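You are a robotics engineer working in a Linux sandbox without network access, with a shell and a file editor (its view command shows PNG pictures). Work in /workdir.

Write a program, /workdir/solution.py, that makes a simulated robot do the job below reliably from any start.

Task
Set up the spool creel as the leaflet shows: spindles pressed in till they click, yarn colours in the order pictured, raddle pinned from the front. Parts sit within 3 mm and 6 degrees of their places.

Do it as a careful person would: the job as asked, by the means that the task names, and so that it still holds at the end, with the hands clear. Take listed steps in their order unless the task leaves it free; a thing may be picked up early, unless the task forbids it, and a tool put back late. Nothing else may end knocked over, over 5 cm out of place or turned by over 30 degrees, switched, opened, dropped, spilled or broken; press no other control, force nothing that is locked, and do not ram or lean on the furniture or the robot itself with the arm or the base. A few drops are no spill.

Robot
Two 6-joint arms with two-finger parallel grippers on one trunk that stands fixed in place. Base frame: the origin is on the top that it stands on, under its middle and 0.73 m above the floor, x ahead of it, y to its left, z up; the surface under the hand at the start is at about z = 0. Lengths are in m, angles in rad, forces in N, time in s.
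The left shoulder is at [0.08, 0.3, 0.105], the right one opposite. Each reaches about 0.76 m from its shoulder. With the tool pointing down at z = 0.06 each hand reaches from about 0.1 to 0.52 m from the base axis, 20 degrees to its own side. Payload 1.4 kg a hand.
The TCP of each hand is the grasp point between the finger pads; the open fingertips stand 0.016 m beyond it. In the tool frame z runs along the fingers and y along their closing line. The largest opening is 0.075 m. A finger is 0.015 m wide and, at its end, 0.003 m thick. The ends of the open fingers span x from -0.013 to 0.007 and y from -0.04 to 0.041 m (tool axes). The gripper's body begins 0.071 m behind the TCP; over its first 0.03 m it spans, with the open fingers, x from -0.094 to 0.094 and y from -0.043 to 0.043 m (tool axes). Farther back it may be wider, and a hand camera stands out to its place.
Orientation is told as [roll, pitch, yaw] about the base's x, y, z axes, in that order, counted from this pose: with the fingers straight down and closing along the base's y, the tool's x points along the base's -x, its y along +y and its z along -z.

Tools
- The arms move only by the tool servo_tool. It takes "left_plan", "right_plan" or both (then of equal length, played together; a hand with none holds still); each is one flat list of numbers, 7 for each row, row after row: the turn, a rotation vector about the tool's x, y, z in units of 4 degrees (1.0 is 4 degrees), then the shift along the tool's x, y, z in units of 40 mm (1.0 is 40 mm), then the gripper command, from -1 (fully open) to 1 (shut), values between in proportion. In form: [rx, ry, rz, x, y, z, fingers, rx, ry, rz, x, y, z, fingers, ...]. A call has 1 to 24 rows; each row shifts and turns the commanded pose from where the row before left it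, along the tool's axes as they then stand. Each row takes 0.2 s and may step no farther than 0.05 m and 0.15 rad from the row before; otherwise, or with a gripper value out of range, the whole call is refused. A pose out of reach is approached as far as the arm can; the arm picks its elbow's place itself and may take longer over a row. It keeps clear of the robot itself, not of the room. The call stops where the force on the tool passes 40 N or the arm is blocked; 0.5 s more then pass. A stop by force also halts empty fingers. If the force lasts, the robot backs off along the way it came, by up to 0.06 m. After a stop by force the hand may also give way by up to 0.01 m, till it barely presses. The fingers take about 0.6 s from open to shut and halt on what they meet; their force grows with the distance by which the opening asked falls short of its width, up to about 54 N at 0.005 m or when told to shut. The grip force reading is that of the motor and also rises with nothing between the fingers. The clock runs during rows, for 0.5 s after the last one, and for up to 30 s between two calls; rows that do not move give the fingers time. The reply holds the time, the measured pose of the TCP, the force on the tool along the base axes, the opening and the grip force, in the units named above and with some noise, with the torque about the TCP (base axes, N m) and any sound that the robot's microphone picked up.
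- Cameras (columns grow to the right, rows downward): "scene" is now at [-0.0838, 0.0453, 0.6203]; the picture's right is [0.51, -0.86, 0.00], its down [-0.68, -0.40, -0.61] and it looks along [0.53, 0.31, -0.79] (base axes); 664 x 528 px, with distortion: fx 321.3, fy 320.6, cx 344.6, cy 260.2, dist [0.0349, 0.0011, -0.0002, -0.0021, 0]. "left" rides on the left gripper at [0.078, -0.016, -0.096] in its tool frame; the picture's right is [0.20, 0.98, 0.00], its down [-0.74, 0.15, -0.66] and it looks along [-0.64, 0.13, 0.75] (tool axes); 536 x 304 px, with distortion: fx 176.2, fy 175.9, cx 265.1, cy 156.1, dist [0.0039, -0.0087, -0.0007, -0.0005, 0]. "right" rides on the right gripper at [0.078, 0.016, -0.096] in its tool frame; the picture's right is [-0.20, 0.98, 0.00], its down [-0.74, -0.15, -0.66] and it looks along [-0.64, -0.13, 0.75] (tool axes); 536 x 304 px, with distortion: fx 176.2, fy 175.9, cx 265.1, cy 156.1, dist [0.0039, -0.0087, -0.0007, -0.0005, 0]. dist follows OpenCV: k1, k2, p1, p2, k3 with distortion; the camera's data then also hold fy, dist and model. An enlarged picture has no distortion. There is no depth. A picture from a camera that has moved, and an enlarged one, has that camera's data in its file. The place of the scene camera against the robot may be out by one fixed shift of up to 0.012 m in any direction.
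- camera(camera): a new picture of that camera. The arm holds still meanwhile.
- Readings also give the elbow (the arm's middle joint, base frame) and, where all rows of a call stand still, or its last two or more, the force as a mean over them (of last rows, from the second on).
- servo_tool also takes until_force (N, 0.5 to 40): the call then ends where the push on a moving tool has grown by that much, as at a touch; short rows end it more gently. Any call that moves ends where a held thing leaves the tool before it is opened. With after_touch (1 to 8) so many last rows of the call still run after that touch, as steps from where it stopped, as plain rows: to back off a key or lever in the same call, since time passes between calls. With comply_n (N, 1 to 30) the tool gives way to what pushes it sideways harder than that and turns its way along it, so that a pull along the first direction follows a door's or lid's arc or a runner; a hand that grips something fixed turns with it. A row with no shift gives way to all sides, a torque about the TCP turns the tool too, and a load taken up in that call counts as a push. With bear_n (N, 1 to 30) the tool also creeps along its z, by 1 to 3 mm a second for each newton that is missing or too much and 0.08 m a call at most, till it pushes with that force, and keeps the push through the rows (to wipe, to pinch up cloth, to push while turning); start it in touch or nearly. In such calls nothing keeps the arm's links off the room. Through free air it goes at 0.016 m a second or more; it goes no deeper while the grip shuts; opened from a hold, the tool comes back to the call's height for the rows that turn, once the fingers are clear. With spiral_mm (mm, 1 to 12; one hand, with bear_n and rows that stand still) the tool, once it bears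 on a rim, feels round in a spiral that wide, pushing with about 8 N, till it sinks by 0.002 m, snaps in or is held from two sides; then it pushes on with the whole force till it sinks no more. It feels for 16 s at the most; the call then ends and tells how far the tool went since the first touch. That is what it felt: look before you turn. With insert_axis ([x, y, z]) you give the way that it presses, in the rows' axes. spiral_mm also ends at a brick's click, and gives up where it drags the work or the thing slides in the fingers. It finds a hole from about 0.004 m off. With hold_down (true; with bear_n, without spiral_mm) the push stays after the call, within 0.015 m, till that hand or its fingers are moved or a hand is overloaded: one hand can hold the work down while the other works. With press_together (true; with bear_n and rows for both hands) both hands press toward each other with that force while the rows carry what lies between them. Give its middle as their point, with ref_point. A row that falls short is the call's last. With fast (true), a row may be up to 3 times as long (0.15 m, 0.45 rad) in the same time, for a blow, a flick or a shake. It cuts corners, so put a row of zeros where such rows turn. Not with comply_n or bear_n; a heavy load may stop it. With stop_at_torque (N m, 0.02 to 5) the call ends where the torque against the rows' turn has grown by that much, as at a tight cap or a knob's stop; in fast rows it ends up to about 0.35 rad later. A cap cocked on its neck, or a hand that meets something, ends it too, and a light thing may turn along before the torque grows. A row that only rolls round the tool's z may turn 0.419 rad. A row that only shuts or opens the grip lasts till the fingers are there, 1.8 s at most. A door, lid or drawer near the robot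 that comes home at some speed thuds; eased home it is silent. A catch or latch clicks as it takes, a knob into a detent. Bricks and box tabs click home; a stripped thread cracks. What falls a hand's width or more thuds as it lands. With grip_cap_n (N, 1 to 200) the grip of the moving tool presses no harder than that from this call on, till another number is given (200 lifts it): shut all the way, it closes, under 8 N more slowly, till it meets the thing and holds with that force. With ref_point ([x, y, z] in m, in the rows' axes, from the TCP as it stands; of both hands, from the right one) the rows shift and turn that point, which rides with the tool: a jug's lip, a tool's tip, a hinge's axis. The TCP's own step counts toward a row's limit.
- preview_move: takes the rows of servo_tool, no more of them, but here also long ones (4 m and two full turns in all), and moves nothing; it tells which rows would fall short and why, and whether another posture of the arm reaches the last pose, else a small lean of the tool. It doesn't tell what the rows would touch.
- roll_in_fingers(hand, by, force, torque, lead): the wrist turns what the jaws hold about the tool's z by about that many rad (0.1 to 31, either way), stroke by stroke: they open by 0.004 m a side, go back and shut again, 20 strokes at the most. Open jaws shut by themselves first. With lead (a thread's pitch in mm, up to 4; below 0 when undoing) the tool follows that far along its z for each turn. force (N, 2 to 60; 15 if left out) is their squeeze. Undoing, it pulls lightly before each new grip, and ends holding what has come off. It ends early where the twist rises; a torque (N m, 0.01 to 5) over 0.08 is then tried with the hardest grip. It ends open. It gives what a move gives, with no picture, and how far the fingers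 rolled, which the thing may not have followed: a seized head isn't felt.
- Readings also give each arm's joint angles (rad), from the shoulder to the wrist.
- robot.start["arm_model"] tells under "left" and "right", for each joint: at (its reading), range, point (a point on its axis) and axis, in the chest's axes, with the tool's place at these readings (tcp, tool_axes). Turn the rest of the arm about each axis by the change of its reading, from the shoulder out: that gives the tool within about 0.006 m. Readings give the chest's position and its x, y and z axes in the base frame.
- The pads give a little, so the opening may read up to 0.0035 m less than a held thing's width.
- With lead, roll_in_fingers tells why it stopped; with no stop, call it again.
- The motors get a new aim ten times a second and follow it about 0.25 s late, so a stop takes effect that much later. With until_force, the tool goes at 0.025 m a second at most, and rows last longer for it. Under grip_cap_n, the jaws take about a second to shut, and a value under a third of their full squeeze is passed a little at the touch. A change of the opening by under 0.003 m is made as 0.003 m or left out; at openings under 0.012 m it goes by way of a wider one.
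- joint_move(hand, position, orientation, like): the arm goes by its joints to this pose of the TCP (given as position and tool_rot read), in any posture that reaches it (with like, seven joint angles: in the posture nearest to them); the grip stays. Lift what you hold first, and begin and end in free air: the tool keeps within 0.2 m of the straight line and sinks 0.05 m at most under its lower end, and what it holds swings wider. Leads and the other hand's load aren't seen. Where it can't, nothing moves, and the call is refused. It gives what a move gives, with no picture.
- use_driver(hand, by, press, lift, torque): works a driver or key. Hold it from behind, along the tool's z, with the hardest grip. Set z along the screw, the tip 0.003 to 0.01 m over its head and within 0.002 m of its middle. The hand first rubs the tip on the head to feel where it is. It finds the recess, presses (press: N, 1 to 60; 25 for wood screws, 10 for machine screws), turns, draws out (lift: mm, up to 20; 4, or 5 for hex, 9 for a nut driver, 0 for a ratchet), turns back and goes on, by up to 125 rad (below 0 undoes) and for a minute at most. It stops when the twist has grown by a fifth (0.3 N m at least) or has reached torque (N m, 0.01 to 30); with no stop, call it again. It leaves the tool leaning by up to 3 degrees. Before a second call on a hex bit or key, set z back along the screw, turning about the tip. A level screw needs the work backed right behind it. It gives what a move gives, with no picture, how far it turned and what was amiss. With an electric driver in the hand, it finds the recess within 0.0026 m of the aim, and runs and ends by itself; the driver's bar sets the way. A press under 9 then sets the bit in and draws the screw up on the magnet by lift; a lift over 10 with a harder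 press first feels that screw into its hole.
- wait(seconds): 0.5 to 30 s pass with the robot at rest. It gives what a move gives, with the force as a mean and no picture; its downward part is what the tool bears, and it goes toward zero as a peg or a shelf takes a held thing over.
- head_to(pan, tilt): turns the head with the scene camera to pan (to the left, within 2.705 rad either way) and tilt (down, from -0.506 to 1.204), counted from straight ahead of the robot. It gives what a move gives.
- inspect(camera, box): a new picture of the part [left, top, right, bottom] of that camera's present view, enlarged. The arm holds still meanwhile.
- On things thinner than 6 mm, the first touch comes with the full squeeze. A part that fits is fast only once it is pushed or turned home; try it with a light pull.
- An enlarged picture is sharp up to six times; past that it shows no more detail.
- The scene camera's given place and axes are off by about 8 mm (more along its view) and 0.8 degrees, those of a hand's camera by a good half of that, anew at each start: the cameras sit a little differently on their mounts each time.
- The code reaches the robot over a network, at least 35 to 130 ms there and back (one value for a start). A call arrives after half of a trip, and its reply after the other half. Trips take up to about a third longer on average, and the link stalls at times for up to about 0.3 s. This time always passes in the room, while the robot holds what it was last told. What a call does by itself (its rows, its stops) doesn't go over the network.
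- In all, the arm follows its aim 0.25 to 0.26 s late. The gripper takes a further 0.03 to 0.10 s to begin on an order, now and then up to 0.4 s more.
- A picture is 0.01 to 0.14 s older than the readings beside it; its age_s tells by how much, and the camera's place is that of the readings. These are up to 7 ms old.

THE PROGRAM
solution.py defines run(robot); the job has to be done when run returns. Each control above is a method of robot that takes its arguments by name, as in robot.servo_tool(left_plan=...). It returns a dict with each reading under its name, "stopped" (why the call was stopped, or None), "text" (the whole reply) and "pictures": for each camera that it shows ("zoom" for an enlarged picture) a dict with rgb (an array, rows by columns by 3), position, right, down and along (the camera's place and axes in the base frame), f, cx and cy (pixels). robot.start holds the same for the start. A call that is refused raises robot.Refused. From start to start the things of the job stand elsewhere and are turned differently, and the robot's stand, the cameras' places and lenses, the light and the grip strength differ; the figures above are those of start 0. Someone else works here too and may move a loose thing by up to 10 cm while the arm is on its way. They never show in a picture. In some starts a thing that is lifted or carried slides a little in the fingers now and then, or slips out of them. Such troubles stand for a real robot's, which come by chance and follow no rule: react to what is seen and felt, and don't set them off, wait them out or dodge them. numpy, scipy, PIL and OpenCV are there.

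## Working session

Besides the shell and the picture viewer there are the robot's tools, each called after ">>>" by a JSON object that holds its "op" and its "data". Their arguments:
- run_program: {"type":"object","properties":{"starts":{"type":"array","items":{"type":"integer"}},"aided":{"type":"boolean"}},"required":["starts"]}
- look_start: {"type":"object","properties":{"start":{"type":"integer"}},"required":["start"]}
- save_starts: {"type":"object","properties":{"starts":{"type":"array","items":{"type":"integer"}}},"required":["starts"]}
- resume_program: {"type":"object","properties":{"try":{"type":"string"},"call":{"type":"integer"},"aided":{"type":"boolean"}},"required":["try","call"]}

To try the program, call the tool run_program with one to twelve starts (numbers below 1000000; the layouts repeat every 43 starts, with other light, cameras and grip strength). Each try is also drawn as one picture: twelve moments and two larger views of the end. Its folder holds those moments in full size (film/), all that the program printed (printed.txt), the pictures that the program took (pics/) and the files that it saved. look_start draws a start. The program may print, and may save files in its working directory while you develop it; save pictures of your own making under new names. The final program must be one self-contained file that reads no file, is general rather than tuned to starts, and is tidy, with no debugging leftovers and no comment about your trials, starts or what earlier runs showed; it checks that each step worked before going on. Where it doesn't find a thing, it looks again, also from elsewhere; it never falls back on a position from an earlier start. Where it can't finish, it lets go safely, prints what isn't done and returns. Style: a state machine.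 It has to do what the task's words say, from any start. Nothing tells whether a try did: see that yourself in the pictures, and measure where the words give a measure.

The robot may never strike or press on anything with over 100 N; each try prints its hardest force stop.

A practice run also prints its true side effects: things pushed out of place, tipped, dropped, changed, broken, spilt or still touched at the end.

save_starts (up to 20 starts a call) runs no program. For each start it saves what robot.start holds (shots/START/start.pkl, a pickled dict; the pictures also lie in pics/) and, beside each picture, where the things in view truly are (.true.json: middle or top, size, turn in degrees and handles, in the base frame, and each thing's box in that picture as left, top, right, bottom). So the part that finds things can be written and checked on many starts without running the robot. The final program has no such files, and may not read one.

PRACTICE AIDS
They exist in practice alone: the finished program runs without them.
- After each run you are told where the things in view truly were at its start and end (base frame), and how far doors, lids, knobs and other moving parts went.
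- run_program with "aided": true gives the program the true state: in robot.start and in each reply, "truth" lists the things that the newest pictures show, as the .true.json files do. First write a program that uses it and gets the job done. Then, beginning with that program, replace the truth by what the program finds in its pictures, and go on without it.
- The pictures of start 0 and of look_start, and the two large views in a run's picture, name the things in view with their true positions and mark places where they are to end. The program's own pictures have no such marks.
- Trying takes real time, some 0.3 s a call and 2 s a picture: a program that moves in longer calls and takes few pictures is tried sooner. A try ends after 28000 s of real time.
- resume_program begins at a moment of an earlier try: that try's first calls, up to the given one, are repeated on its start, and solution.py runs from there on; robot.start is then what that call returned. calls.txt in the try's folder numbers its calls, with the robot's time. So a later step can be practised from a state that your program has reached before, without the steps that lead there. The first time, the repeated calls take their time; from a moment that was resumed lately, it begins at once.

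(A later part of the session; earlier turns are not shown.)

```bash
cd /workdir; cat src/a_geom.py src/b_body.py src/d_kit.py
```

```text
import collections
import itertools

import cv2
import numpy as np
from scipy import ndimage
from scipy.spatial.transform import Rotation

EX, EY, EZ = np.eye(3)
DEG = np.pi / 180


# ----------------------------------------------------------------------------------------------
# Poses (4 x 4 matrices) and shapes
# ----------------------------------------------------------------------------------------------

def turn(vector):
    """Rotation matrix of a rotation vector."""
    return cv2.Rodrigues(np.array(vector, float))[0]


def turn_vector(matrix):
    return Rotation.from_matrix(matrix).as_rotvec()


def pose(position=(0, 0, 0), rotation=None):
    out = np.eye(4)
    out[:3, 3] = position
    if rotation is not None:
        out[:3, :3] = rotation
    return out


def flat_pose(x, y, yaw=0.0, z=0.0):
    return pose((x, y, z), turn(EZ * yaw))


def inverse(a):
    return pose(-a[:3, :3].T @ a[:3, 3], a[:3, :3].T)


def apply(a, points):
    return np.asarray(points, float) @ a[:3, :3].T + a[:3, 3]


def nudged(a, step):
    """Pose a, shifted by step[:3] and turned about its origin by step[3:], in the outer axes."""
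    return pose(a[:3, 3] + step[:3], turn(step[3:]) @ a[:3, :3])


def gap(a, b):
    """The step that nudges pose a onto pose b."""
    return np.r_[b[:3, 3] - a[:3, 3], turn_vector(b[:3, :3] @ a[:3, :3].T)]


def shifted(a, shift):
    return pose(a[:3, 3] + shift, a[:3, :3])


def norm(v, axis=None):
    return np.linalg.norm(v, axis=axis)


def unit(v):
    return v / np.maximum(np.linalg.norm(v, axis=-1, keepdims=True), 1e-12)


def angle_between(a, b):
    return float(np.arccos(np.clip(unit(a) @ unit(b), -1, 1)))


def yaw_of(a):
    return float(np.arctan2(a[1, 0], a[0, 0]))


def wrapped(angle, period=2 * np.pi):
    return (angle + period / 2) % period - period / 2


class Shape:
    """Boxes and rods along a thing's own axes, and the edges that a camera can see on it."""

    def __init__(self, spacing=0.002):
        self.spacing = spacing
        self.boxes, self.rods, self.barrels = [], [], []
        self.points, self.tangents = np.zeros((0, 3)), np.zeros((0, 3))
        self.facing = np.zeros((0, 3))
        self.low, self.high = np.full(3, np.inf), np.full(3, -np.inf)

    def _fill(self, low, high):
        self.low, self.high = np.minimum(self.low, low), np.maximum(self.high, high)

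    def _edge(self, points, tangents, facing=(0, 0, 0)):
        self.points = np.vstack([self.points, points])
        self.tangents = np.vstack([self.tangents, np.broadcast_to(tangents, points.shape)])
        self.facing = np.vstack([self.facing, np.broadcast_to(facing, points.shape)])
        return self

    def line(self, a, b, facing=(0, 0, 0)):
        a, b = np.array(a, float), np.array(b, float)
        count = int(np.clip(norm(b - a) / self.spacing, 2, 60))
        return self._edge(a + np.outer((np.arange(count) + 0.5) / count, b - a), unit(b - a), facing)

    def loop(self, corners, facing=(0, 0, 0)):
        for a, b in zip(corners, np.roll(corners, -1, 0)):
            self.line(a, b, facing)
        return self

    def ring(self, centre, axis, radius, facing=0):
        count = int(np.clip(2 * np.pi * radius / self.spacing, 16, 48))
        angles = np.arange(count)[:, None] * 2 * np.pi / count
        u, v = np.eye(3)[(axis + 1) % 3], np.eye(3)[(axis + 2) % 3]
        return self._edge(centre + radius * (np.cos(angles) * u + np.sin(angles) * v),
                          np.cos(angles) * v - np.sin(angles) * u, facing * np.eye(3)[axis])

    def prism(self, outline, axis, low, high):
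        """Edges of a flat outline, drawn out along an axis."""
        ends = [np.insert(np.array(outline, float), axis, level, 1) for level in (low, high)]
        for a, b in zip(*ends):
            self.line(a, b)
        return self.loop(ends[0]).loop(ends[1])

    def box(self, low, high, edges=True):
        low, high = np.array(low, float), np.array(high, float)
        self.boxes.append(((low + high) / 2, (high - low) / 2))
        self._fill(low, high)
        if edges:
            self.prism([low[:2], (high[0], low[1]), high[:2], (low[0], high[1])], 2, low[2], high[2])
        return self

    def rod(self, at, axis, low, high, radius, rims=(True, True), edges=True):
        a, b = (np.insert(np.array(at, float), axis, level) for level in (low, high))
        self.rods.append(((a + b) / 2, axis, radius, (high - low) / 2))
        self._fill(a - np.insert([radius] * 2, axis, 0), b + np.insert([radius] * 2, axis, 0))
        if edges:
            self.barrels.append((a, b, radius))
            for end, rim in zip((a, b), rims):
                if rim:
                    self.ring(end, axis, radius)
        return self

    def edges_from(self, eye):
        """Points and tangents of the edges, with the rods' outlines as seen from the eye."""
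        front = ((eye - self.points) * self.facing).sum(1) >= 0
        points, tangents = [self.points[front]], [self.tangents[front]]
        for a, b, radius in self.barrels:
            along = unit(b - a)
            across = eye - a - along * (along @ (eye - a))
            if norm(across) > 1.2 * radius:
                cosine = radius / norm(across)
                count = int(np.clip(norm(b - a) / self.spacing, 3, 40))
                spine = a + np.outer((np.arange(count) + 0.5) / count, b - a)
                for sign in (1, -1):
                    side = sign * np.sqrt(1 - cosine ** 2) * np.cross(along, unit(across))
                    points.append(spine + radius * (cosine * unit(across) + side))
                    tangents.append(np.tile(along, (count, 1)))
        return np.vstack(points), np.vstack(tangents)

    def first_hit(self, eye, points, grow=0.0):
        """How far along each line from the eye to a point the shape begins (1: at the point)."""
        way = points - eye
        way = np.where(np.abs(way) < 1e-9, 1e-9, way)
        best = np.full(len(points), np.inf)
        for centre, half in self.boxes:
            a, b = (centre - half - grow - eye) / way, (centre + half + grow - eye) / way
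            near, far = np.minimum(a, b).max(1), np.maximum(a, b).min(1)
            best = np.where((near < far) & (far > 0), np.minimum(best, near), best)
        for centre, axis, radius, half in self.rods:
            flat = [i for i in range(3) if i != axis]
            start, d = (eye - centre)[flat], way[:, flat]
            square, middle = (d * d).sum(1), -(d @ start)
            root = middle ** 2 - square * (start @ start - (radius + grow) ** 2)
            reach = np.sqrt(np.maximum(root, 0))
            a, b = ((centre[axis] + s * (half + grow) - eye[axis]) / way[:, axis] for s in (-1, 1))
            near = np.maximum((middle - reach) / square, np.minimum(a, b))
            far = np.minimum((middle + reach) / square, np.maximum(a, b))
            best = np.where((root > 0) & (near < far) & (far > 0), np.minimum(best, near), best)
        return best

    def distance(self, points):
        """Signed distance of points from the shape."""
        best = np.full(len(points), np.inf)
        beyond = [np.abs(points - centre) - half for centre, half in self.boxes]
        for centre, axis, radius, half in self.rods:
            d = points - centre
            beyond.append(np.c_[norm(np.delete(d, axis, 1), 1) - radius, np.abs(d[:, axis]) - half])
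        for d in beyond:
            best = np.minimum(best, norm(np.maximum(d, 0), 1) + np.minimum(d.max(1), 0))
        return best

    def corners(self):
        """Corners of the box round the whole shape."""
        return np.array(list(itertools.product(*zip(self.low, self.high))))

    def lowest(self, placed):
        """Height of the lowest point when the shape has that pose."""
        up = placed[2, :3]
        return placed[2, 3] + min([up @ centre - np.abs(up) @ half for centre, half in self.boxes]
                                  + [up @ centre - abs(up[axis]) * half - radius * norm(np.delete(up, axis))
                                     for centre, axis, radius, half in self.rods])

    def skin(self, spacing):
        """Points spread over the surface."""
        ticks = [np.linspace(a, b, int((b - a) / 0.001) + 1) for a, b in zip(self.low, self.high)]
        grid = np.stack(np.meshgrid(*ticks), -1).reshape(-1, 3)
        points = np.vstack([self.points, grid[np.abs(self.distance(grid)) < 0.0005]])
        return points[np.unique(np.round(points / spacing), axis=0, return_index=True)[1]]


# ----------------------------------------------------------------------------------------------
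# The arms: kinematics and bodies. Joint angles count from the upper arm upright, the rest level.
# ----------------------------------------------------------------------------------------------

JOINT_AXES = (2, 1, 1, 1, 2, 0)
JOINT_PLACES = np.array([(0, 0, 0), (0.02, 0, 0.105), (0, 0, 0.264), (0.245, 0, 0.06), (0.074, 0, 0), (0, 0, 0)])
JOINT_LOW = np.array([-2.58, -1.536, -1.25, -1.536, -1.536, -2.059])
JOINT_HIGH = np.array([2.58, 2.059, 1.483, 1.536, 1.536, 2.059])
FLANGE = pose((0.166, 0, -0.044), turn(EY * np.pi / 2))
WIDEST = 0.075
FINGERTIP = 0.016


def link_poses(q):
    """Poses of the six links in the arm's base frame, the last one being the tool's. q: (..., 6)."""
    q = np.asarray(q, float)
    poses = []
    for j, axis in enumerate(JOINT_AXES):
        step = np.zeros(q.shape[:-1] + (4, 4)) + pose(JOINT_PLACES[j])
        u, v = (axis + 1) % 3, (axis + 2) % 3
        step[..., u, u] = step[..., v, v] = np.cos(q[..., j])
        step[..., v, u], step[..., u, v] = np.sin(q[..., j]), -np.sin(q[..., j])
        poses.append(poses[-1] @ step if poses else step)
    poses[-1] = poses[-1] @ FLANGE
    return np.stack(poses, -3)


def tool_pose(q):
    return link_poses(q)[..., -1, :, :]


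def joints_for(tools):
    """Joint angles for tool poses in the arm's base frame; not a number where out of reach."""
    wrist = tools @ inverse(FLANGE)
    x, y, z = np.moveaxis(wrist[..., :3, 3], -1, 0)
    swing = np.arctan2(y, x)
    cosine, sine = np.cos(swing)[..., None], np.sin(swing)[..., None]
    ahead = cosine * wrist[..., 0, :3] + sine * wrist[..., 1, :3]
    aside = cosine * wrist[..., 1, :3] - sine * wrist[..., 0, :3]
    pitch = wrapped(np.arctan2(-wrist[..., 2, 0], ahead[..., 0]) - np.pi / 2) + np.pi / 2
    out = np.hypot(x, y) - JOINT_PLACES[1, 0] - JOINT_PLACES[4, 0] * np.cos(pitch)
    up = z - JOINT_PLACES[1, 2] + JOINT_PLACES[4, 0] * np.sin(pitch)
    upper, fore, span = JOINT_PLACES[2, 2], norm(JOINT_PLACES[3]), np.hypot(out, up)
    with np.errstate(invalid="ignore"):
        shoulder = np.arctan2(out, up) - np.arccos((span ** 2 + upper ** 2 - fore ** 2) / (2 * span * upper))
        elbow = np.arccos((span ** 2 - upper ** 2 - fore ** 2) / (2 * upper * fore))
    elbow = elbow - np.arctan2(JOINT_PLACES[3, 0], JOINT_PLACES[3, 2])
    return np.stack([swing, shoulder, elbow, pitch - shoulder - elbow, np.arcsin(np.clip(aside[..., 0], -1, 1)),
                     np.arctan2(-aside[..., 2], aside[..., 1])], -1)


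def joint_room(q):
    """Angle left to the nearest joint limit; below zero where the pose is out of reach."""
    return np.nan_to_num(np.minimum(q - JOINT_LOW, JOINT_HIGH - q).min(-1), nan=-1.0)


def finger_section(z):
    """Thickness of a finger, and the x of its slanted edge, at a z of the tool's frame."""
    return (np.interp(z, (-0.058, -0.028, -0.008, 0.016), (0.024, 0.014, 0.007, 0.003)),
            np.interp(z, (-0.05, -0.035, 0.016), (-0.095, -0.055, -0.008)))


def finger_balls(opening):
    """Balls (x, y, z, radius) that fill both fingers."""
    balls = []
    for z in (0.0135, 0.009, 0.004, -0.0015, -0.008, -0.016, -0.026, -0.038, -0.05):
        thickness, slant = finger_section(z)
        radius = max(thickness / 2, 0.0025)
        first, last = 0.007 - radius, slant + radius
        for x in np.linspace(first, last, int((first - last) / (1.7 * radius)) + 2):
            balls += [(x, side * (opening + thickness) / 2, z, radius) for side in (1, -1)]
    return np.array(balls)


def hand_balls(camera):
    """Balls that fill the gripper's body and its camera."""
    body = [(x, y, -0.07, 0.018) for x in (-0.08, -0.056, -0.031, -0.007) for y in (-0.028, 0, 0.028)]
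    motor = [(-0.044, 0, z, 0.034) for z in (-0.11, -0.14, -0.17)]
    seat = np.array(camera) + (0.005, 0, -0.016)
    return np.array(body + motor + [(*seat, 0.023), (0.048, seat[1], -0.107, 0.012), (0.02, seat[1], -0.1, 0.012)])


def gripper_shape(opening):
    """What the gripper hides from its camera."""
    shape = Shape().box((-0.094, -0.043, -0.083), (0.007, 0.043, -0.052), False)
    for side in (1, -1):
        for front, back in itertools.pairwise((0.016, 0.01, 0.003, -0.005, -0.014, -0.025, -0.038, -0.052)):
            thickness, slant = finger_section(back)
            inner, outer = sorted((side * opening / 2, side * (opening / 2 + thickness)))
            shape.box((slant, inner, back), (0.007, outer, front), False)
    return shape


def finger_edges(opening):
    """The edges of the fingers that the hand's camera sees."""
    shape = Shape()
    for side in (1, -1):
        def at(x, y, z):
            return x, side * (opening / 2 + y), z
        shape.line(at(0.007, 0.0003, 0.016), at(0.007, 0.0025, 0.016))
        shape.line(at(0.007, 0.0028, 0.014), at(0.007, 0.006, -0.004))
        shape.line(at(0.007, 0.00715, -0.01), at(0.007, 0.0197, -0.04))
        shape.line(at(-0.0121, 0, 0.012), at(-0.0462, 0.0018, -0.028), (0, -side, 0))
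    return shape


LINKS = [
    Shape().rod((0, 0), 2, 0, 0.085, 0.036).rod((0.02, 0.105), 1, -0.037, 0.037, 0.034),
    Shape().box((-0.028, -0.03, 0.02), (0.028, 0.03, 0.25)).rod((0, 0.264), 1, -0.042, 0.042, 0.036),
    Shape().box((0, -0.042, 0), (0.09, 0.042, 0.085)).box((0.09, -0.025, 0.035), (0.275, 0.025, 0.085)),
    Shape().rod((0.074, 0), 2, 0.02, 0.085, 0.032).box((0, -0.035, -0.02), (0.06, 0.035, 0.06)),
    Shape().rod((0, 0), 0, -0.035, 0.04, 0.032),
    Shape().box((-0.094, -0.043, -0.083), (0.007, 0.043, -0.05)).rod((-0.044, 0), 2, -0.175, -0.083, 0.031)
    .box((-0.05, -0.045, -0.05), (0.007, 0.045, FINGERTIP)).box((0, -0.035, -0.13), (0.102, 0.035, -0.094)),
]
LINK_BALLS = {
    1: np.array([(0, 0, z, 0.038) for z in (0.09, 0.135, 0.18, 0.225)] + [(0, 0, 0.264, 0.052)]),
    2: np.array([(0.03, 0, 0.05, 0.055)] + [(x, 0, 0.06, 0.036) for x in (0.1, 0.15, 0.2)] + [(0.245, 0, 0.06, 0.045)]),
    3: np.array([(0.04, 0, 0.045, 0.042), (0.074, 0, 0.055, 0.042)]),
}


# ----------------------------------------------------------------------------------------------
# The kit. A part's origin is the end that goes in first, and its z points out of its seat.
# ----------------------------------------------------------------------------------------------

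PAD = np.array([-0.003, 0, 0.003])
DOWN = np.diag([-1.0, 1.0, -1.0])
Grasp = collections.namedtuple("Grasp", "tool width cost")


def grasps(width, heights, tilts, azimuth=0, along=(0,), pad=PAD):
    """Tool poses in a part's frame. heights maps where the pads may sit to what that costs."""
    found = []
    for (height, cost), tilt, y in itertools.product(heights.items(), tilts, along):
        rotation = turn(EZ * azimuth * DEG) @ turn(-EY * tilt * DEG) @ DOWN
        found.append(Grasp(pose((0, y, height), rotation) @ pose(-np.array(pad)), width, cost))
    return found


class Kind:
    """A sort of thing.

    tints are the colours that it shows, turns tells how many turns about its z look alike, tips by which
    angles (about x, about y) it is tipped when it rests on a level, and grain how finely it is searched for.
    """

    def __init__(self, name, shape, tints, turns=1, tips=((0, 0),), grain=0.005):
        self.name, self.shape, self.tints, self.round, self.grain = name, shape, np.array(tints), turns > 2, grain
        self.turns = np.array([flat_pose(0, 0, 2 * np.pi * k / turns) for k in range(turns)])
        self.corners = shape.corners()
        self.middle = self.corners.mean(0)
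        inner = np.random.default_rng(0).uniform(shape.low, shape.high, (3000, 3))
        self.core = inner[shape.distance(inner) < -0.0015][:60]
        tipped = [pose(rotation=turn(np.r_[tip, 0] * DEG)) for tip in tips]
        self.rests = [shifted(rest, -EZ * shape.lowest(rest)) for rest in tipped]
        self.slots = []

    def alike(self, a, b, within):
        """Tells whether two poses look the same."""
        return norm((a @ self.turns - b) @ np.c_[self.corners, np.ones(8)].T, 1).max(1).min() < within


class Part(Kind):
    """A sort of thing that is to be put into a seat.

    On the way there its feet meet mouths at these heights over the seat, a taper as long as lead
    guides them in, stir is how widely it feels for them, and push is the force that seats it at the most.
    """

    def __init__(self, name, shape, tints, turns, tips, grain, holds, mouths, lead, stir, push, squeeze=200, feet=((0, 0, 0),)):
        super().__init__(name, shape, tints, turns, tips, grain)
        self.mouths, self.lead, self.push, self.squeeze = mouths, lead, push, squeeze
        self.stir, self.feet = np.array(stir), np.array(feet, float)
        skin = shape.skin(0.009)
        self.balls = np.c_[skin, np.full(len(skin), 0.001)]
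        hand = np.vstack([hand_balls((0.078, y, -0.096)) for y in (0.016, -0.016)])
        self.grasps = [g for g in holds if (shape.distance(apply(g.tool, hand[:, :3])) - hand[:, 3]).min() > 0.004]


class Thing:
    """A thing in the room. It follows its base, the thing that it sits in."""

    def __init__(self, kind, placed):
        self.kind, self.local, self.base, self.colour, self.home = kind, placed, None, None, False

    @property
    def pose(self):
        return self.base.pose @ self.local if self.base else self.local

    @pose.setter
    def pose(self, placed):
        self.local = inverse(self.base.pose) @ placed if self.base else placed

    def sit_in(self, base):
        placed, self.base = self.pose, base
        self.pose = placed

    @property
    def pivot(self):
        """The point of its own that it turns about when it gives."""
        return np.zeros(3) if self.home else self.kind.middle

    @property
    def name(self):
        return f"{self.colour} {self.kind.name}" if self.colour else self.kind.name

    @property
    def middle(self):
        return apply(self.pose, self.kind.middle)

    def corners(self):
        return apply(self.pose, self.kind.corners)


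def socket(shape, x, y, z, half_x, half_y):
    return shape.loop(np.array([(x + a * half_x, y + b * half_y, z) for a, b in ((1, 1), (-1, 1), (-1, -1), (1, -1))]), EZ)


def board_shape():
    shape = Shape().box((-0.087, -0.17, 0), (0.087, 0.17, BOARD_TOP))
    for x, y in HOLES:
        shape.ring((x, y, BOARD_TOP), 2, 0.0041, 1)
    for x, y in SOCKETS:
        socket(shape, x, y, BOARD_TOP, 0.0092, 0.0072)
    return shape


def holder_shape():
    shape = Shape().box((-0.0219, -0.0523, 0), (0.0219, 0.0523, 0.0177))
    for y in (0.0325, -0.0325):
        socket(shape, 0, y, 0.0177, 0.01, 0.008)
    return shape


def rests_shape():
    shape = Shape()
    for y, side in itertools.product((0.09, -0.09), (1, -1)):
        near, far = sorted((side * 0.006, side * 0.0148))
        shape.box((near, y - 0.0118, 0), (far, y + 0.0118, 0.0171))
    return shape


def leaflet_shape():
    shape = Shape(0.004).box((0, -0.2105, 0), (0.03, 0.2105, 0.302), False)
    shape.loop([(0, -0.2105, 0), (0, 0.2105, 0), (0, 0.2105, 0.302), (0, -0.2105, 0.302)])
    for y in (-0.101, 0, 0.101):
        shape.line((0, y, 0.0075), (0, y, 0.271))
    for z in (0.1395, 0.271):
        shape.line((0, -0.2, z), (0, 0.2, z))
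    return shape.loop(on_leaflet(np.array([(1, 1), (-1, 1), (-1, -1), (1, -1)]) * (0.087, 0.17)))


def on_leaflet(points):
    """Where the leaflet's view from above shows points of the base."""
    return (0, -0.1514, 0.0655) + 0.267 * np.c_[np.zeros(len(points)), points[:, ::-1]]


def spindle_shape():
    shape = Shape().rod((0, 0), 2, 0, 0.0143, 0.004, (False, False)).rod((0, 0), 2, 0.0143, 0.0252, 0.0119)
    return shape.rod((0, 0), 2, 0.0252, 0.103, 0.004, (False, False)).rod((0, 0), 2, 0.103, 0.106, 0.002, edges=False)


def spool_shape():
    shape = Shape().rod((0, 0), 2, 0.002, 0.066, 0.0218).rod((0, 0), 2, 0, 0.068, 0.007, edges=False)
    return shape.ring((0, 0, 0.068), 2, 0.0046, 1).ring((0, 0, 0), 2, 0.0046, -1)


def post_shape():
    shape = Shape().box((-0.009, -0.007, 0.0016), (0.009, 0.007, 0.016)).box((-0.007, -0.005, 0), (0.007, 0.005, 0.002), False)
    shape.box((-0.01475, -0.01175, 0.016), (0.01475, 0.01175, 0.0617), False)
    half = [(0.01475, 0.016), (0.01475, 0.0856), (0.00555, 0.0856), (0.00555, 0.0617)]
    shape.prism(half + [(-x, z) for x, z in half[::-1]], 1, -0.01175, 0.01175)
    for side in (1, -1):
        near, far = sorted((side * 0.00555, side * 0.01475))
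        shape.box((near, -0.01175, 0.0617), (far, 0.01175, 0.0856), False)
        shape.ring((side * 0.015, 0, POST_EYE), 0, 0.0035, side)
    return shape


def raddle_shape():
    shape = Shape().box((-0.0049, -0.1222, 0), (0.0049, 0.1222, 0.009), False).box((-0.0049, -0.15, 0.009), (0.0049, 0.15, 0.0294), False)
    half = [(0.1222, 0), (0.1222, 0.009), (0.1499, 0.009), (0.1499, 0.0294)]
    shape.prism(half + [(-y, z) for y, z in half[::-1]], 0, -0.0049, 0.0049)
    for end in (1, -1):
        for side in (1, -1):
            shape.ring((side * 0.005, end * 0.135, RADDLE_EYE), 0, 0.0038, side)
        for y in (0.025, 0.05, 0.075, 0.1):
            shape.rod((0, end * y), 2, 0.0294, 0.049, 0.0019, (False, False))
    return shape


def pin_shape():
    shape = Shape(0.001).rod((0, 0), 2, 0.0025, 0.0348, 0.003, (False, False)).rod((0, 0), 2, 0.0378, 0.048, 0.0079)
    shape.rod((0, 0), 2, 0, 0.0025, 0.0016, edges=False).rod((0, 0), 2, 0.0348, 0.051, 0.0049, edges=False)
    return shape.ring((0, 0, 0), 2, 0.0016).ring((0, 0, 0.051), 2, 0.0049)


BOARD_TOP = 0.024
POST_EYE = 0.073
RADDLE_EYE = 0.0191
HOLES = np.array([(0.058, 0.125), (0, 0.075), (0.058, 0.025), (0, -0.025), (0.058, -0.075), (0, -0.125)])
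SOCKETS = np.array([(-0.062, 0.135), (-0.062, -0.135)])

# Tints are redness, blueness and lightness: logarithms of ratios, counted from the table's colour.
PAPER, PALE_WOOD = (-0.22, 0.4, 0.4), (-0.12, 0.19, 0.15)
YARNS = {"blue": (-0.5, 1.0, -1.05), "orange": (0.36, -0.5, 0), "cream": (-0.14, 0.26, 0.05), "green": (-0.43, -0.3, -0.55),
         "yellow": (0.06, -0.8, 0), "red": (1.03, 0.46, -0.9), "pink": (0.36, 0.57, -0.2), "purple": (0.32, 0.92, -0.9)}

BOARD = Kind("base", board_shape(), [(0.01, -0.03, 0.27)], grain=0.009)
LEAFLET = Kind("leaflet", leaflet_shape(), [PAPER], 1, [(0, 30)], 0.009)
RACK = Kind("spindle rack", Shape().box((-0.015, -0.09, 0), (0.015, 0.09, 0.0177)), [PALE_WOOD], 2)
HOLDER = Kind("post holder", holder_shape(), [PALE_WOOD], 2)
BLOCK = Kind("pin block", Shape().box((-0.0124, -0.0449, 0), (0.0124, 0.0449, 0.0396)), [PALE_WOOD])
RESTS = Kind("raddle rests", rests_shape(), [(-0.09, 0.13, -0.2)], 2, grain=0.004)

SPINDLE = Part("spindle", spindle_shape(), [(-0.2, 0.38, -0.9), (-0.08, 0.21, 0)], 24, [(0, 95.8)], 0.004,
               grasps(0.008, {0.058: 0, 0.07: 0.15, 0.085: 0.4, 0.097: 0.8}, range(0, 76, 15))
               + grasps(0.008, {0.05: 1.5, 0.062: 1.5}, (-60, -50), pad=(0.002, 0, 0.011))
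               + grasps(0.008, {0.05: 2}, (75, 90), pad=(0, 0, 0.01)),
               mouths=(0.014,), lead=0.001, stir=(0.0018, 0.0018, 0), push=33)
SPOOL = Part("spool", spool_shape(), list(YARNS.values()), 24, [(0, 0), (0, 90)], 0.005,
             grasps(0.044, {0.04: 0, 0.052: 0.1}, range(-30, 76, 15)) + grasps(0.044, {0.04: 0.6}, (-60, -45, 90)),
             mouths=(0.08,), lead=0.003, stir=(0.0015, 0.0015, 0), push=3, squeeze=25)
POST = Part("post", post_shape(), [(0.24, -0.1, -0.7), (0.11, 0.08, -0.4)], 2, [(0, 0), (0, 90), (90, 0)], 0.004,
            grasps(0.024, {0.048: 0}, range(-60, 76, 15)) + grasps(0.03, {0.055: 0, 0.075: 0.15}, range(-60, 76, 15), 90)
            + grasps(0.024, {0.048: 0.4}, (-60, -50, 60, 70, 90), pad=(0, 0, 0.008))
            + grasps(0.03, {0.055: 0.4, 0.072: 0.5}, (-60, -50, 60, 70, 90), 90, pad=(0, 0, 0.009)),
            mouths=(0.016,), lead=0.002, stir=(0.0015, 0.0015, 0), push=10)
RADDLE = Part("raddle", raddle_shape(), [(-0.1, 0.13, 0.2)], 2, [(0, 0), (0, 90)], 0.006,
              grasps(0.01, {0.02: 0}, range(-45, 46, 15), 90, (0, 0.037, -0.037, 0.062, -0.062))
              + grasps(0.01, {0.02: 3}, range(-45, 61, 15), 90, (0.113, -0.113, 0.138, -0.138)),
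              mouths=(0.0236, 0.009), lead=0.002, stir=(0.0015, 0.002, 0.01), push=8, feet=((0, 0.135, 0), (0, -0.135, 0)))
PIN = Part("pin", pin_shape(), [(0.65, 0.33, -0.2)], 24, [(0, 82.1)], 0.003,
           grasps(0.016, {0.0505: 0, 0.0525: 0.3, 0.055: 0.8}, range(-60, 31, 10)) + grasps(0.016, {0.048: 0, 0.051: 0.5}, range(60, 121, 10)),
           mouths=(0.0348,), lead=0.0015, stir=(0.0015, 0.0015, 0), push=5)

LEAFLET.rests[0][2, 3] = 0.002
LEAFLET.core[:, 0] = 0.002
KIT = {BOARD: 1, LEAFLET: 1, HOLDER: 1, BLOCK: 1, RACK: 2, POST: 2, SPINDLE: 6, PIN: 2, RADDLE: 1, RESTS: 1, SPOOL: len(YARNS)}
PARTS = [kind for kind in KIT if isinstance(kind, Part)]
FIXTURES = [kind for kind in KIT if kind not in PARTS]
RACK.slots = [(SPINDLE, pose((0, y, 0.004))) for y in (0.07, 0, -0.07)]
HOLDER.slots = [(POST, pose((0, y, 0.002))) for y in (0.0325, -0.0325)]
BLOCK.slots = [(PIN, pose((0.0207, y, 0.028), turn(-EY * 92 * DEG))) for y in (0.027, -0.027)]
```

```bash
cd /workdir; cat src/c_vision.py src/e_robot.py
```

```text
# ----------------------------------------------------------------------------------------------
# Pictures, and fitting the edges of known shapes to them
# ----------------------------------------------------------------------------------------------

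def camera_pose(picture):
    axes = np.array([picture["right"], picture["down"], picture["along"]], float).T
    return pose(picture["position"], Rotation.from_matrix(axes).as_matrix())


class View:
    """A picture without distortion, and eye, the pose of its camera."""

    def __init__(self, rgb, f, centre, eye):
        self.rgb, self.f, self.centre, self.eye = np.ascontiguousarray(rgb), f, np.array(centre), eye
        self.size = np.array(self.rgb.shape[1::-1])
        self.smooth = cv2.GaussianBlur(self.rgb.astype(np.float32), (0, 0), 0.7)

    def pixels(self, local):
        return local[..., :2] / np.maximum(local[..., 2:], 1e-3) * self.f + self.centre

    def project(self, points):
        return self.pixels(apply(inverse(self.eye), points))

    def inside(self, pixels, border=3):
        return ((pixels > border) & (pixels < self.size - 1 - border)).all(-1)

    def rays(self, pixels):
        flat = (np.asarray(pixels, float) - self.centre) / self.f
        return np.concatenate([flat, np.ones_like(flat[..., :1])], -1) @ self.eye[:3, :3].T

    def on_level(self, pixels, z):
        rays = self.rays(pixels)
        return self.eye[:3, 3] + rays * (z - self.eye[2, 3]) / np.minimum(rays[..., 2:], -1e-3)

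    def sample(self, pixels, image=None):
        """Values of the image at an array of pixels of any shape."""
        image = self.smooth if image is None else image
        flat = pixels.reshape(-1, 2).astype(np.float32)
        grid = np.pad(flat, ((0, 512 - len(flat) % 512), (0, 0))).reshape(-1, 512, 2)
        values = cv2.remap(image, grid, None, cv2.INTER_LINEAR, borderMode=cv2.BORDER_REPLICATE)
        return values.reshape(-1, *image.shape[2:])[:len(flat)].reshape(pixels.shape[:-1] + image.shape[2:])


def visible_edges(view, shape, placed, hiders=(), most=260):
    """Edge points and tangents that show in the view. Poses are given in the camera's frame."""
    eye = inverse(placed)[:3, 3]
    points, tangents = shape.edges_from(eye)
    local = apply(placed, points)
    keep = (local[:, 2] > 0.02) & (view is None or view.inside(view.pixels(local)))
    keep &= norm(np.cross(tangents, unit(points - eye)), 1) > 0.15
    points, tangents, local = points[keep], tangents[keep], local[keep]
    keep = shape.first_hit(eye, points, -0.0002) > 1 - 0.0008 / norm(local, 1)
    for other, other_placed, grow in hiders:
        back = inverse(other_placed)
        keep &= other.first_hit(back[:3, 3], apply(back, local), grow) > 1 - 0.004 / norm(local, 1)
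    chosen = np.flatnonzero(keep)
    if len(chosen) > most:
        chosen = chosen[np.linspace(0, len(chosen) - 1, most).astype(int)]
    return points[chosen], tangents[chosen]


def edge_normals(view, placed, points, tangents):
    pixels = view.pixels(apply(placed, points))
    along = unit(view.pixels(apply(placed, points + 1e-4 * tangents)) - pixels)
    return pixels, along[:, ::-1] * (1, -1)


def edge_candidates(view, pixels, normals, reach, count=3):
    """Offsets along the normals of the clearest edges within reach, and how clear each is (0..1)."""
    steps = np.arange(-reach - 2, reach + 3)
    aside = np.array([-1.5, 0, 1.5])[:, None, None, None] * (normals[:, ::-1] * (1, -1))[:, None]
    where = pixels[:, None] + steps[:, None] * normals[:, None]
    colours = view.sample(where + aside).mean(0)
    level = (colours[:, 3:-1] + colours[:, 1:-3]).mean(2) / 2 + 50
    slope = norm(colours[:, 2:] - colours[:, :-2], 2)
    before, middle, after = slope[:, :-2], slope[:, 1:-1], slope[:, 2:]
    peaks = np.where((middle > before) & (middle >= after) & view.inside(where[:, 2:-2], 1), middle / level, 0)
    offsets = steps[2:-2] + 0.5 * (before - after) / np.minimum(before - 2 * middle + after, -1e-6)
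    order = np.argsort(-peaks, 1)[:, :count]
    clear = np.clip((np.take_along_axis(peaks, order, 1) - 0.03) / 0.12, 0, 1)
    return np.take_along_axis(offsets, order, 1), clear


class Fit:
    """Finds the parameters at which the edges of shapes lie on the edges in pictures.

    scene(x) lists (view, shape, the shape's pose in the camera's frame, hiders) for parameters x,
    which are expected about zero with the given covariance.
    """

    def __init__(self, scene, covariance, start=None):
        self.scene, self.prior = scene, np.linalg.inv(covariance)
        self.x = np.zeros(len(covariance)) if start is None else np.array(start, float)
        self.covariance, self.information = covariance, np.zeros_like(covariance)
        self.support, self.counts = [], []

    def _measure(self, reach):
        terms = self.scene(self.x)
        moved = [self.scene(self.x + 1e-5 * e) for e in np.eye(len(self.x))]
        found = []
        for k, (view, shape, placed, hiders) in enumerate(terms):
            points, tangents = visible_edges(view, shape, placed, hiders)
            pixels, normals = edge_normals(view, placed, points, tangents)
            slopes = [((view.pixels(apply(m[k][2], points)) - pixels) * normals).sum(1) / 1e-5 for m in moved]
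            found.append((np.array(slopes).T, *edge_candidates(view, pixels, normals, reach)))
        self.counts = [len(f[0]) for f in found]
        return [np.vstack(part) for part in zip(*found)]

    def _best_step(self, slopes, offsets, clear, widths, step):
        for width in widths:
            misses = offsets - (slopes @ step)[:, None]
            weights = clear * np.exp(-0.5 * (misses / width) ** 2)
            weights /= weights.sum(1, keepdims=True) + 0.3
            noise = 4 * max(width, 1.0) ** 2
            information = slopes.T @ (weights.sum(1)[:, None] * slopes) / noise
            pull = slopes.T @ (weights * offsets).sum(1) / noise - self.prior @ self.x
            step = np.linalg.solve(information + self.prior, pull)
        misses = offsets - (slopes @ step)[:, None]
        hits = (clear * np.exp(-0.5 * (misses / 1.2) ** 2)).max(1)
        score = hits.sum() - 0.5 * (self.x + step) @ self.prior @ (self.x + step)
        return score, step, information, hits

    def run(self, reach=12, tries=12):
        """Fits within so many pixels of the start, from several first guesses; returns itself."""
        random = np.random.default_rng(0)
        for stage, now in enumerate((reach, max(4, reach // 3), 3)):
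            slopes, offsets, clear = self._measure(int(now))
            if not len(slopes):
                self.support = [0.0] * len(self.counts)
                return self
            zero = np.zeros(len(self.x))
            results = [self._best_step(slopes, offsets, clear, np.geomspace(now / 2, 0.8, 8), zero)]
            for _ in range(tries if stage == 0 else 0):
                guess = random.multivariate_normal(zero, self.covariance)
                guess *= min(1, 0.5 * now / (np.std(slopes @ guess) + 1e-9))
                results.append(self._best_step(slopes, offsets, clear, np.geomspace(max(now / 4, 1), 0.8, 8), guess))
            self.score, step, self.information, hits = max(results, key=lambda r: r[0])
            self.x = self.x + step
        self.covariance = np.linalg.inv(self.information + self.prior)
        self.support = [float(h.mean()) if len(h) else 0.0 for h in np.split(hits, np.cumsum(self.counts)[:-1])]
        return self


# ----------------------------------------------------------------------------------------------
# The robot: cameras and arms that learn how far they truly lie from their readings
# ----------------------------------------------------------------------------------------------

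class Setback(Exception):
    """A step did not work out; the job looks again and tries anew."""


class Lost(Setback):
    """A thing is not where it was thought to be."""

    def __init__(self, thing):
        super().__init__(f"the {thing.name} is not where it was")
        self.thing = thing


class Camera:
    """A camera whose true pose hangs on a vector of errors, kept by a Kalman filter."""

    def __init__(self, robot, name, spreads):
        self.robot, self.name, self.held = robot, name, None
        self.errors = np.zeros(len(spreads))
        self.covariance = self.first_covariance = np.diag(np.square(spreads))
        picture = robot.start["pictures"][name]
        self.f, self.centre = picture["f"], np.array([picture["cx"], picture["cy"]])
        self.size = np.array(picture["rgb"].shape[1::-1])

    def eye(self, errors=None):
        raise NotImplementedError

    def slopes(self):
        here = self.eye()
        return np.array([gap(here, self.eye(self.errors + 1e-6 * e)) / 1e-6 for e in np.eye(len(self.errors))]).T

    def spread(self):
        slopes = self.slopes()
        return slopes @ self.covariance @ slopes.T

    def learn(self, step, covariance, slopes=None):
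        """Takes in that the camera lies a step from where it was thought, known to that covariance."""
        slopes = self.slopes() if slopes is None else slopes
        before = slopes @ self.covariance @ slopes.T
        gain = self.covariance @ slopes.T @ np.linalg.inv(before)
        self.errors = self.errors + gain @ step
        self.covariance = self.covariance - gain @ (before - covariance) @ gain.T

    def pixels(self, points):
        local = apply(inverse(self.eye()), points)
        return local[:, :2] / np.maximum(local[:, 2:], 0.02) * self.f + self.centre

    def picture(self, low=None, high=None):
        """An enlarged picture of the pixels from low to high, or of the whole view."""
        low, high = (np.zeros(2), self.size) if low is None else np.clip([low, high], 0, self.size)
        half = self.size / 2 * np.clip(np.max((high - low) / self.size), 1 / 6, 1)
        middle = np.clip((low + high) / 2, half, self.size - half)
        box = [int(round(v)) for v in (*(middle - half), *(middle + half))]
        picture = self.robot.inspect(camera=self.name, box=box)["pictures"]["zoom"]
        return View(picture["rgb"], picture["f"], (picture["cx"], picture["cy"]), self.eye())

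    def mosaic(self, count):
        """The whole view, put together from count by count enlarged pictures of matched brightness."""
        whole = self.picture()
        rgb = cv2.resize(whole.rgb, None, fx=count, fy=count)
        f, centre = whole.f * count, (whole.centre + 0.5) * count - 0.5
        for corner in np.array(list(itertools.product(range(count), repeat=2))):
            tile = self.picture(corner * self.size / count - 4, (corner + 1) * self.size / count + 4)
            onto = np.c_[np.eye(2) * f / tile.f, centre - tile.centre * f / tile.f]
            piece = cv2.warpAffine(tile.rgb, onto, rgb.shape[1::-1], borderMode=cv2.BORDER_REPLICATE)
            covered = cv2.warpAffine(np.ones(tile.rgb.shape[:2], np.uint8), onto, rgb.shape[1::-1], flags=cv2.INTER_NEAREST) > 0
            rgb[covered] = np.minimum(piece[covered] * (rgb[covered].mean(0) / piece[covered].mean(0)), 255)
        return View(rgb, f, centre, self.eye())

    def picture_of(self, points, border=0.05):
        pixels = self.pixels(points)
        return self.picture(pixels.min(0) - border * self.f, pixels.max(0) + border * self.f)


class Head(Camera):
    def __init__(self, robot):
        super().__init__(robot, "scene", [0.008] * 3 + [0.8 * DEG] * 3)
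        self.told = camera_pose(robot.start["pictures"]["scene"])
        self.pan, self.tilt = robot.start["head pan, tilt"]

    def eye(self, errors=None):
        return self.told @ nudged(np.eye(4), self.errors if errors is None else errors)

    def turn_to(self, pan, tilt):
        self.robot.head_to(pan=float(pan), tilt=float(tilt))
        self.told = camera_pose(self.robot.camera(camera="scene")["pictures"]["scene"])
        self.covariance = self.covariance + np.diag([0.006 ** 2] * 3 + [0.005 ** 2] * 3) * abs(pan - self.pan)
        self.pan, self.tilt = pan, tilt


class Arm(Camera):
    """An arm with its hand camera. Joint angles q are as read; poses are the true ones."""

    BASE, OFFSET, GAIN, SAG, PLAY, MOUNT = (slice(k, k + 6) for k in range(0, 36, 6))
    PLAY_SPREAD = np.array([0.004, 0.003, 0.003, 0.004, 0.005, 0.005])
    USUAL = np.array([0, 0.3, 0, 1.0, 0, 0])
    STICKING = np.array([0.0013, 0.0035, 0.0028, 0.011, 0.007, 0.009])
    STIFFNESS = np.array([200, 400, 400, 22, 14, 11])

    def __init__(self, robot, side):
        super().__init__(robot, side, np.r_[0.011, 0.011, 0.003, 0.003, 0.003, 0.01, [0.04] * 6, [0.015] * 6,
                                            1e-6, 0.02, 0.02, 0.02, 0.01, 1e-6, self.PLAY_SPREAD, [0.004] * 3, [0.007] * 3])
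        sign = 1 if side == "left" else -1
        self.stand, self.parked = pose((0.06, 0.3 * sign, 0)), np.array([2.3 * sign, 0.4, -0.45, 1.45, 0, 0])
        self.q = self.grip = None
        self.clicked = self.calibrated = False
        self.trouble = collections.Counter()
        self.take(robot.start)
        self.aim, self.asked = self.q, min(self.opening, WIDEST)
        self.mount = inverse(self.stand @ self.read) @ camera_pose(robot.start["pictures"][side])
        self.balls = hand_balls(self.mount[:3, 3])

    def take(self, reply):
        """Keeps a reply's readings. The play in each joint is the less known the farther it has turned."""
        rotation = Rotation.from_euler("xyz", reply[self.name + "_tool_rot"]).as_matrix() @ DOWN
        self.read = inverse(self.stand) @ pose(reply[self.name + "_position"], rotation)
        self.opening, self.force = reply[self.name + "_opening"], np.array(reply[self.name + "_contact_force"])
        before, self.q = self.q, joints_for(self.read)
        if before is not None:
            kept = np.ones(len(self.errors))
            kept[self.PLAY] = np.exp(-np.abs(self.q - before) / 0.3 - 0.02)
            self.errors = self.errors * kept
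            self.covariance = self.covariance * np.outer(kept, kept)
            self.covariance[self.PLAY, self.PLAY] += np.diag((1 - kept[self.PLAY] ** 2) * self.PLAY_SPREAD ** 2)

    @property
    def load(self):
        return self.held and (self.held.kind, self.grip)

    def bend(self, q, errors):
        """How far the joints truly are from the readings q."""
        pitches = np.cumsum(q[..., 1:4], -1)
        levers = np.stack([0.9 * np.sin(pitches[..., 0]), 0.6 * np.cos(pitches[..., 1] - 0.2), 0.2 * np.cos(pitches[..., 2])], -1)
        load = np.zeros(q.shape)
        load[..., 1:4] = np.cumsum(levers[..., ::-1], -1)[..., ::-1]
        load[..., 4] = np.sin(q[..., 4])
        return errors[self.OFFSET] + errors[self.PLAY] + errors[self.GAIN] * (q - self.USUAL) + errors[self.SAG] * load

    def links(self, q=None, errors=None):
        q, errors = self.q if q is None else q, self.errors if errors is None else errors
        return nudged(self.stand, errors[self.BASE]) @ link_poses(q + self.bend(q, errors))

    def tool(self, q=None, errors=None):
        return self.links(q, errors)[..., -1, :, :]

    def seat(self, errors=None):
        """The camera's pose in the tool's frame."""
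        return nudged(self.mount, (self.errors if errors is None else errors)[self.MOUNT])

    def eye(self, errors=None):
        return self.tool(errors=errors) @ self.seat(errors)

    def joints(self, tools):
        """The readings at which the tool truly has these poses."""
        true = joints_for(inverse(nudged(self.stand, self.errors[self.BASE])) @ tools)
        q = true
        for _ in range(3):
            q = true - self.bend(q, self.errors)
        return q

    def fit_fingers(self, view):
        """Finds how the camera sits on the hand from the fingers in its picture."""
        edges, seat = finger_edges(self.opening), self.seat()
        fit = Fit(lambda x: [(view, edges, inverse(nudged(seat, x)), ())], self.covariance[self.MOUNT, self.MOUNT]).run(30, 40)
        if fit.support[0] > 0.7:
            self.learn(fit.x, fit.covariance, np.eye(len(self.errors))[self.MOUNT])
        return fit.support[0] > 0.7

    def play(self, path, opening=None, free=True, **options):
        """Aims the joints along a path and returns the reply. free tells that the hand touches nothing."""
        self.asked = self.asked if opening is None else float(np.clip(opening, 0, WIDEST))
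        if joint_room(np.array(path)).min() < -0.04:
            raise Setback("the hand can't reach that far")
        for first in range(0, len(path), 24):
            rows, last = [], tool_pose(self.aim)
            for aim in tool_pose(path[first:first + 24]):
                step = inverse(last) @ aim
                spin = turn_vector(step[:3, :3])
                scale = min(1, 0.149 / max(norm(spin), 1e-9), 0.0495 / max(norm(step[:3, 3]), 1e-9))
                rows += [*(scale * spin / (4 * DEG)), *(scale * step[:3, 3] / 0.04), 1 - 2 * self.asked / WIDEST]
                last = last @ pose(scale * step[:3, 3], turn(scale * spin))
            reply = self.robot.servo_tool(**{self.name + "_plan": [float(v) for v in rows]}, **options)
            self.take(reply)
            self.clicked |= "snap" in reply["text"] or "click" in reply["text"]
            self.aim = self.q if reply["stopped"] else joints_for(last)
            trace_call(self, path, options, reply)  #DEV
            if reply["stopped"]:
                break
        if free:
            self.aim = (self.aim + self.q + np.clip(self.aim - self.q, -self.STICKING, self.STICKING)) / 2
        else:
            self.covariance[self.PLAY, self.PLAY] += np.diag(self.PLAY_SPREAD ** 2)
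        if self.held:
            self.held.pose = self.tool() @ self.grip
        return reply

    def led(self, path):
        """The aims at which the sticking joints follow a path."""
        leads, lead = [], np.clip(self.aim - self.q, -self.STICKING, self.STICKING)
        for move in np.diff(np.vstack([self.q, path]), axis=0):
            lead = lead + (np.sign(move) * self.STICKING - lead) * np.tanh(np.abs(move) / self.STICKING)
            leads.append(lead)
        return path + np.array(leads)

    def sweep(self, *goals, opening=None):
        """Moves through free air, straight in the joints and easing into each goal."""
        for goal in goals:
            note('   sweep', self.name[0], self.q, '->', goal)  #DEV
            fine = tool_pose(np.linspace(self.q, goal, 21))
            steps = np.array([gap(a, b) for a, b in itertools.pairwise(fine)])
            count = int(30 * max(norm(steps[:, :3], 1).max() / 0.044, norm(steps[:, 3:], 1).max() / 0.14)) + 2
            shares = np.minimum(np.arange(1, count + 3)[:, None] / count, 1)
            reply = self.play(self.led(self.q + (3 * shares ** 2 - 2 * shares ** 3) * (goal - self.q)), opening)
            if reply["stopped"] or norm(gap(self.read, tool_pose(goal))[:3]) > 0.025:
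                raise Setback("the arm was stopped on its way")

    def slide(self, goal, stride=0.01, **options):
        """Moves the tool along a straight line to a pose."""
        start = self.tool()
        step = gap(start, goal)
        count = int(max(norm(step[:3]) / stride, norm(step[3:]) / (5 * stride))) + 1
        shares = np.minimum(np.arange(1, count + 2) / count, 1)
        return self.play(self.led(self.joints(np.array([nudged(start, share * step) for share in shares]))), **options)

    def levers(self, point):
        """How each joint shifts and turns a point of the tool."""
        here, *moved = self.tool(self.q + 1e-5 * np.vstack([np.zeros(6), np.eye(6)])) @ pose(point)
        return np.array([gap(here, there) for there in moved]) / 1e-5

    def steer(self, point, steps, shifts, **options):
        """Takes a point of the tool through small steps and shifts from where it is.

        The wrist is soft and sticks, so it takes part in the steps alone; the three stiff joints make the shifts.
        """
        levers = self.levers(point)
        path = self.q + np.linalg.solve(levers.T, np.transpose(steps)).T
        path[:, :3] += np.linalg.solve(levers[:3, :3].T, np.transpose(shifts)).T
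        return self.play(self.led(path), comply_n=30, **options)

    def settle(self, goal, point=(0, 0, 0), within=0.0007, lean=0.015, calls=5, **options):
        """Brings the tool to a pose, judged at one of its points."""
        for left in range(calls, 0, -1):
            miss = gap(self.tool() @ pose(point), goal @ pose(point))
            askew = norm(miss[3:]) > lean and left > calls / 2
            if norm(miss[:3]) < within and not askew:
                return
            if norm(miss[:3]) > 0.006 or norm(miss[3:]) > 0.05:
                reply = self.slide(goal, **options)
            else:
                reply = self.steer(point, [miss * askew] * 2, [miss[:3] * (not askew)] * 2, **options)
            if reply["stopped"]:
                raise Setback("the hand met something")

    def press(self, goal, point, direction, most):
        """Aims farther and farther beyond a pose, until the push at a point of the tool is that hard or something clicks."""
        rest, lean = self.joints(goal), self.levers(point)[:, :3] / self.STIFFNESS[:, None]
        asked = direction * min(most, 16)
        for _ in range(7):
            aim = rest + lean @ asked
            reply = self.play(self.aim + np.outer((0.35, 0.7, 1, 1), aim - self.aim), free=False)
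            felt = -self.force @ direction
            note('push', asked, gap(goal @ pose(point), self.tool() @ pose(point))[:3] * 1000, self.force)  #DEV
            if self.clicked or reply["stopped"] or felt > most - 1 or norm(asked) > 2.5 * most:
                return
            aside = self.force + felt * direction
            asked = asked + direction * np.clip(1.6 * (most - felt), 4, 12) + 0.6 * unit(aside) * max(norm(aside) - 4, 0)

    def relax(self):
        """Lets the joints give way until the hand bears on nothing."""
        for _ in range(4):
            before = self.read
            self.play([self.q] * 2, free=False)
            if norm(gap(before, self.read)[:3]) < 0.001:
                return

    def set_fingers(self, opening, **options):
        return self.play([self.aim] * 3, opening, **options)
```

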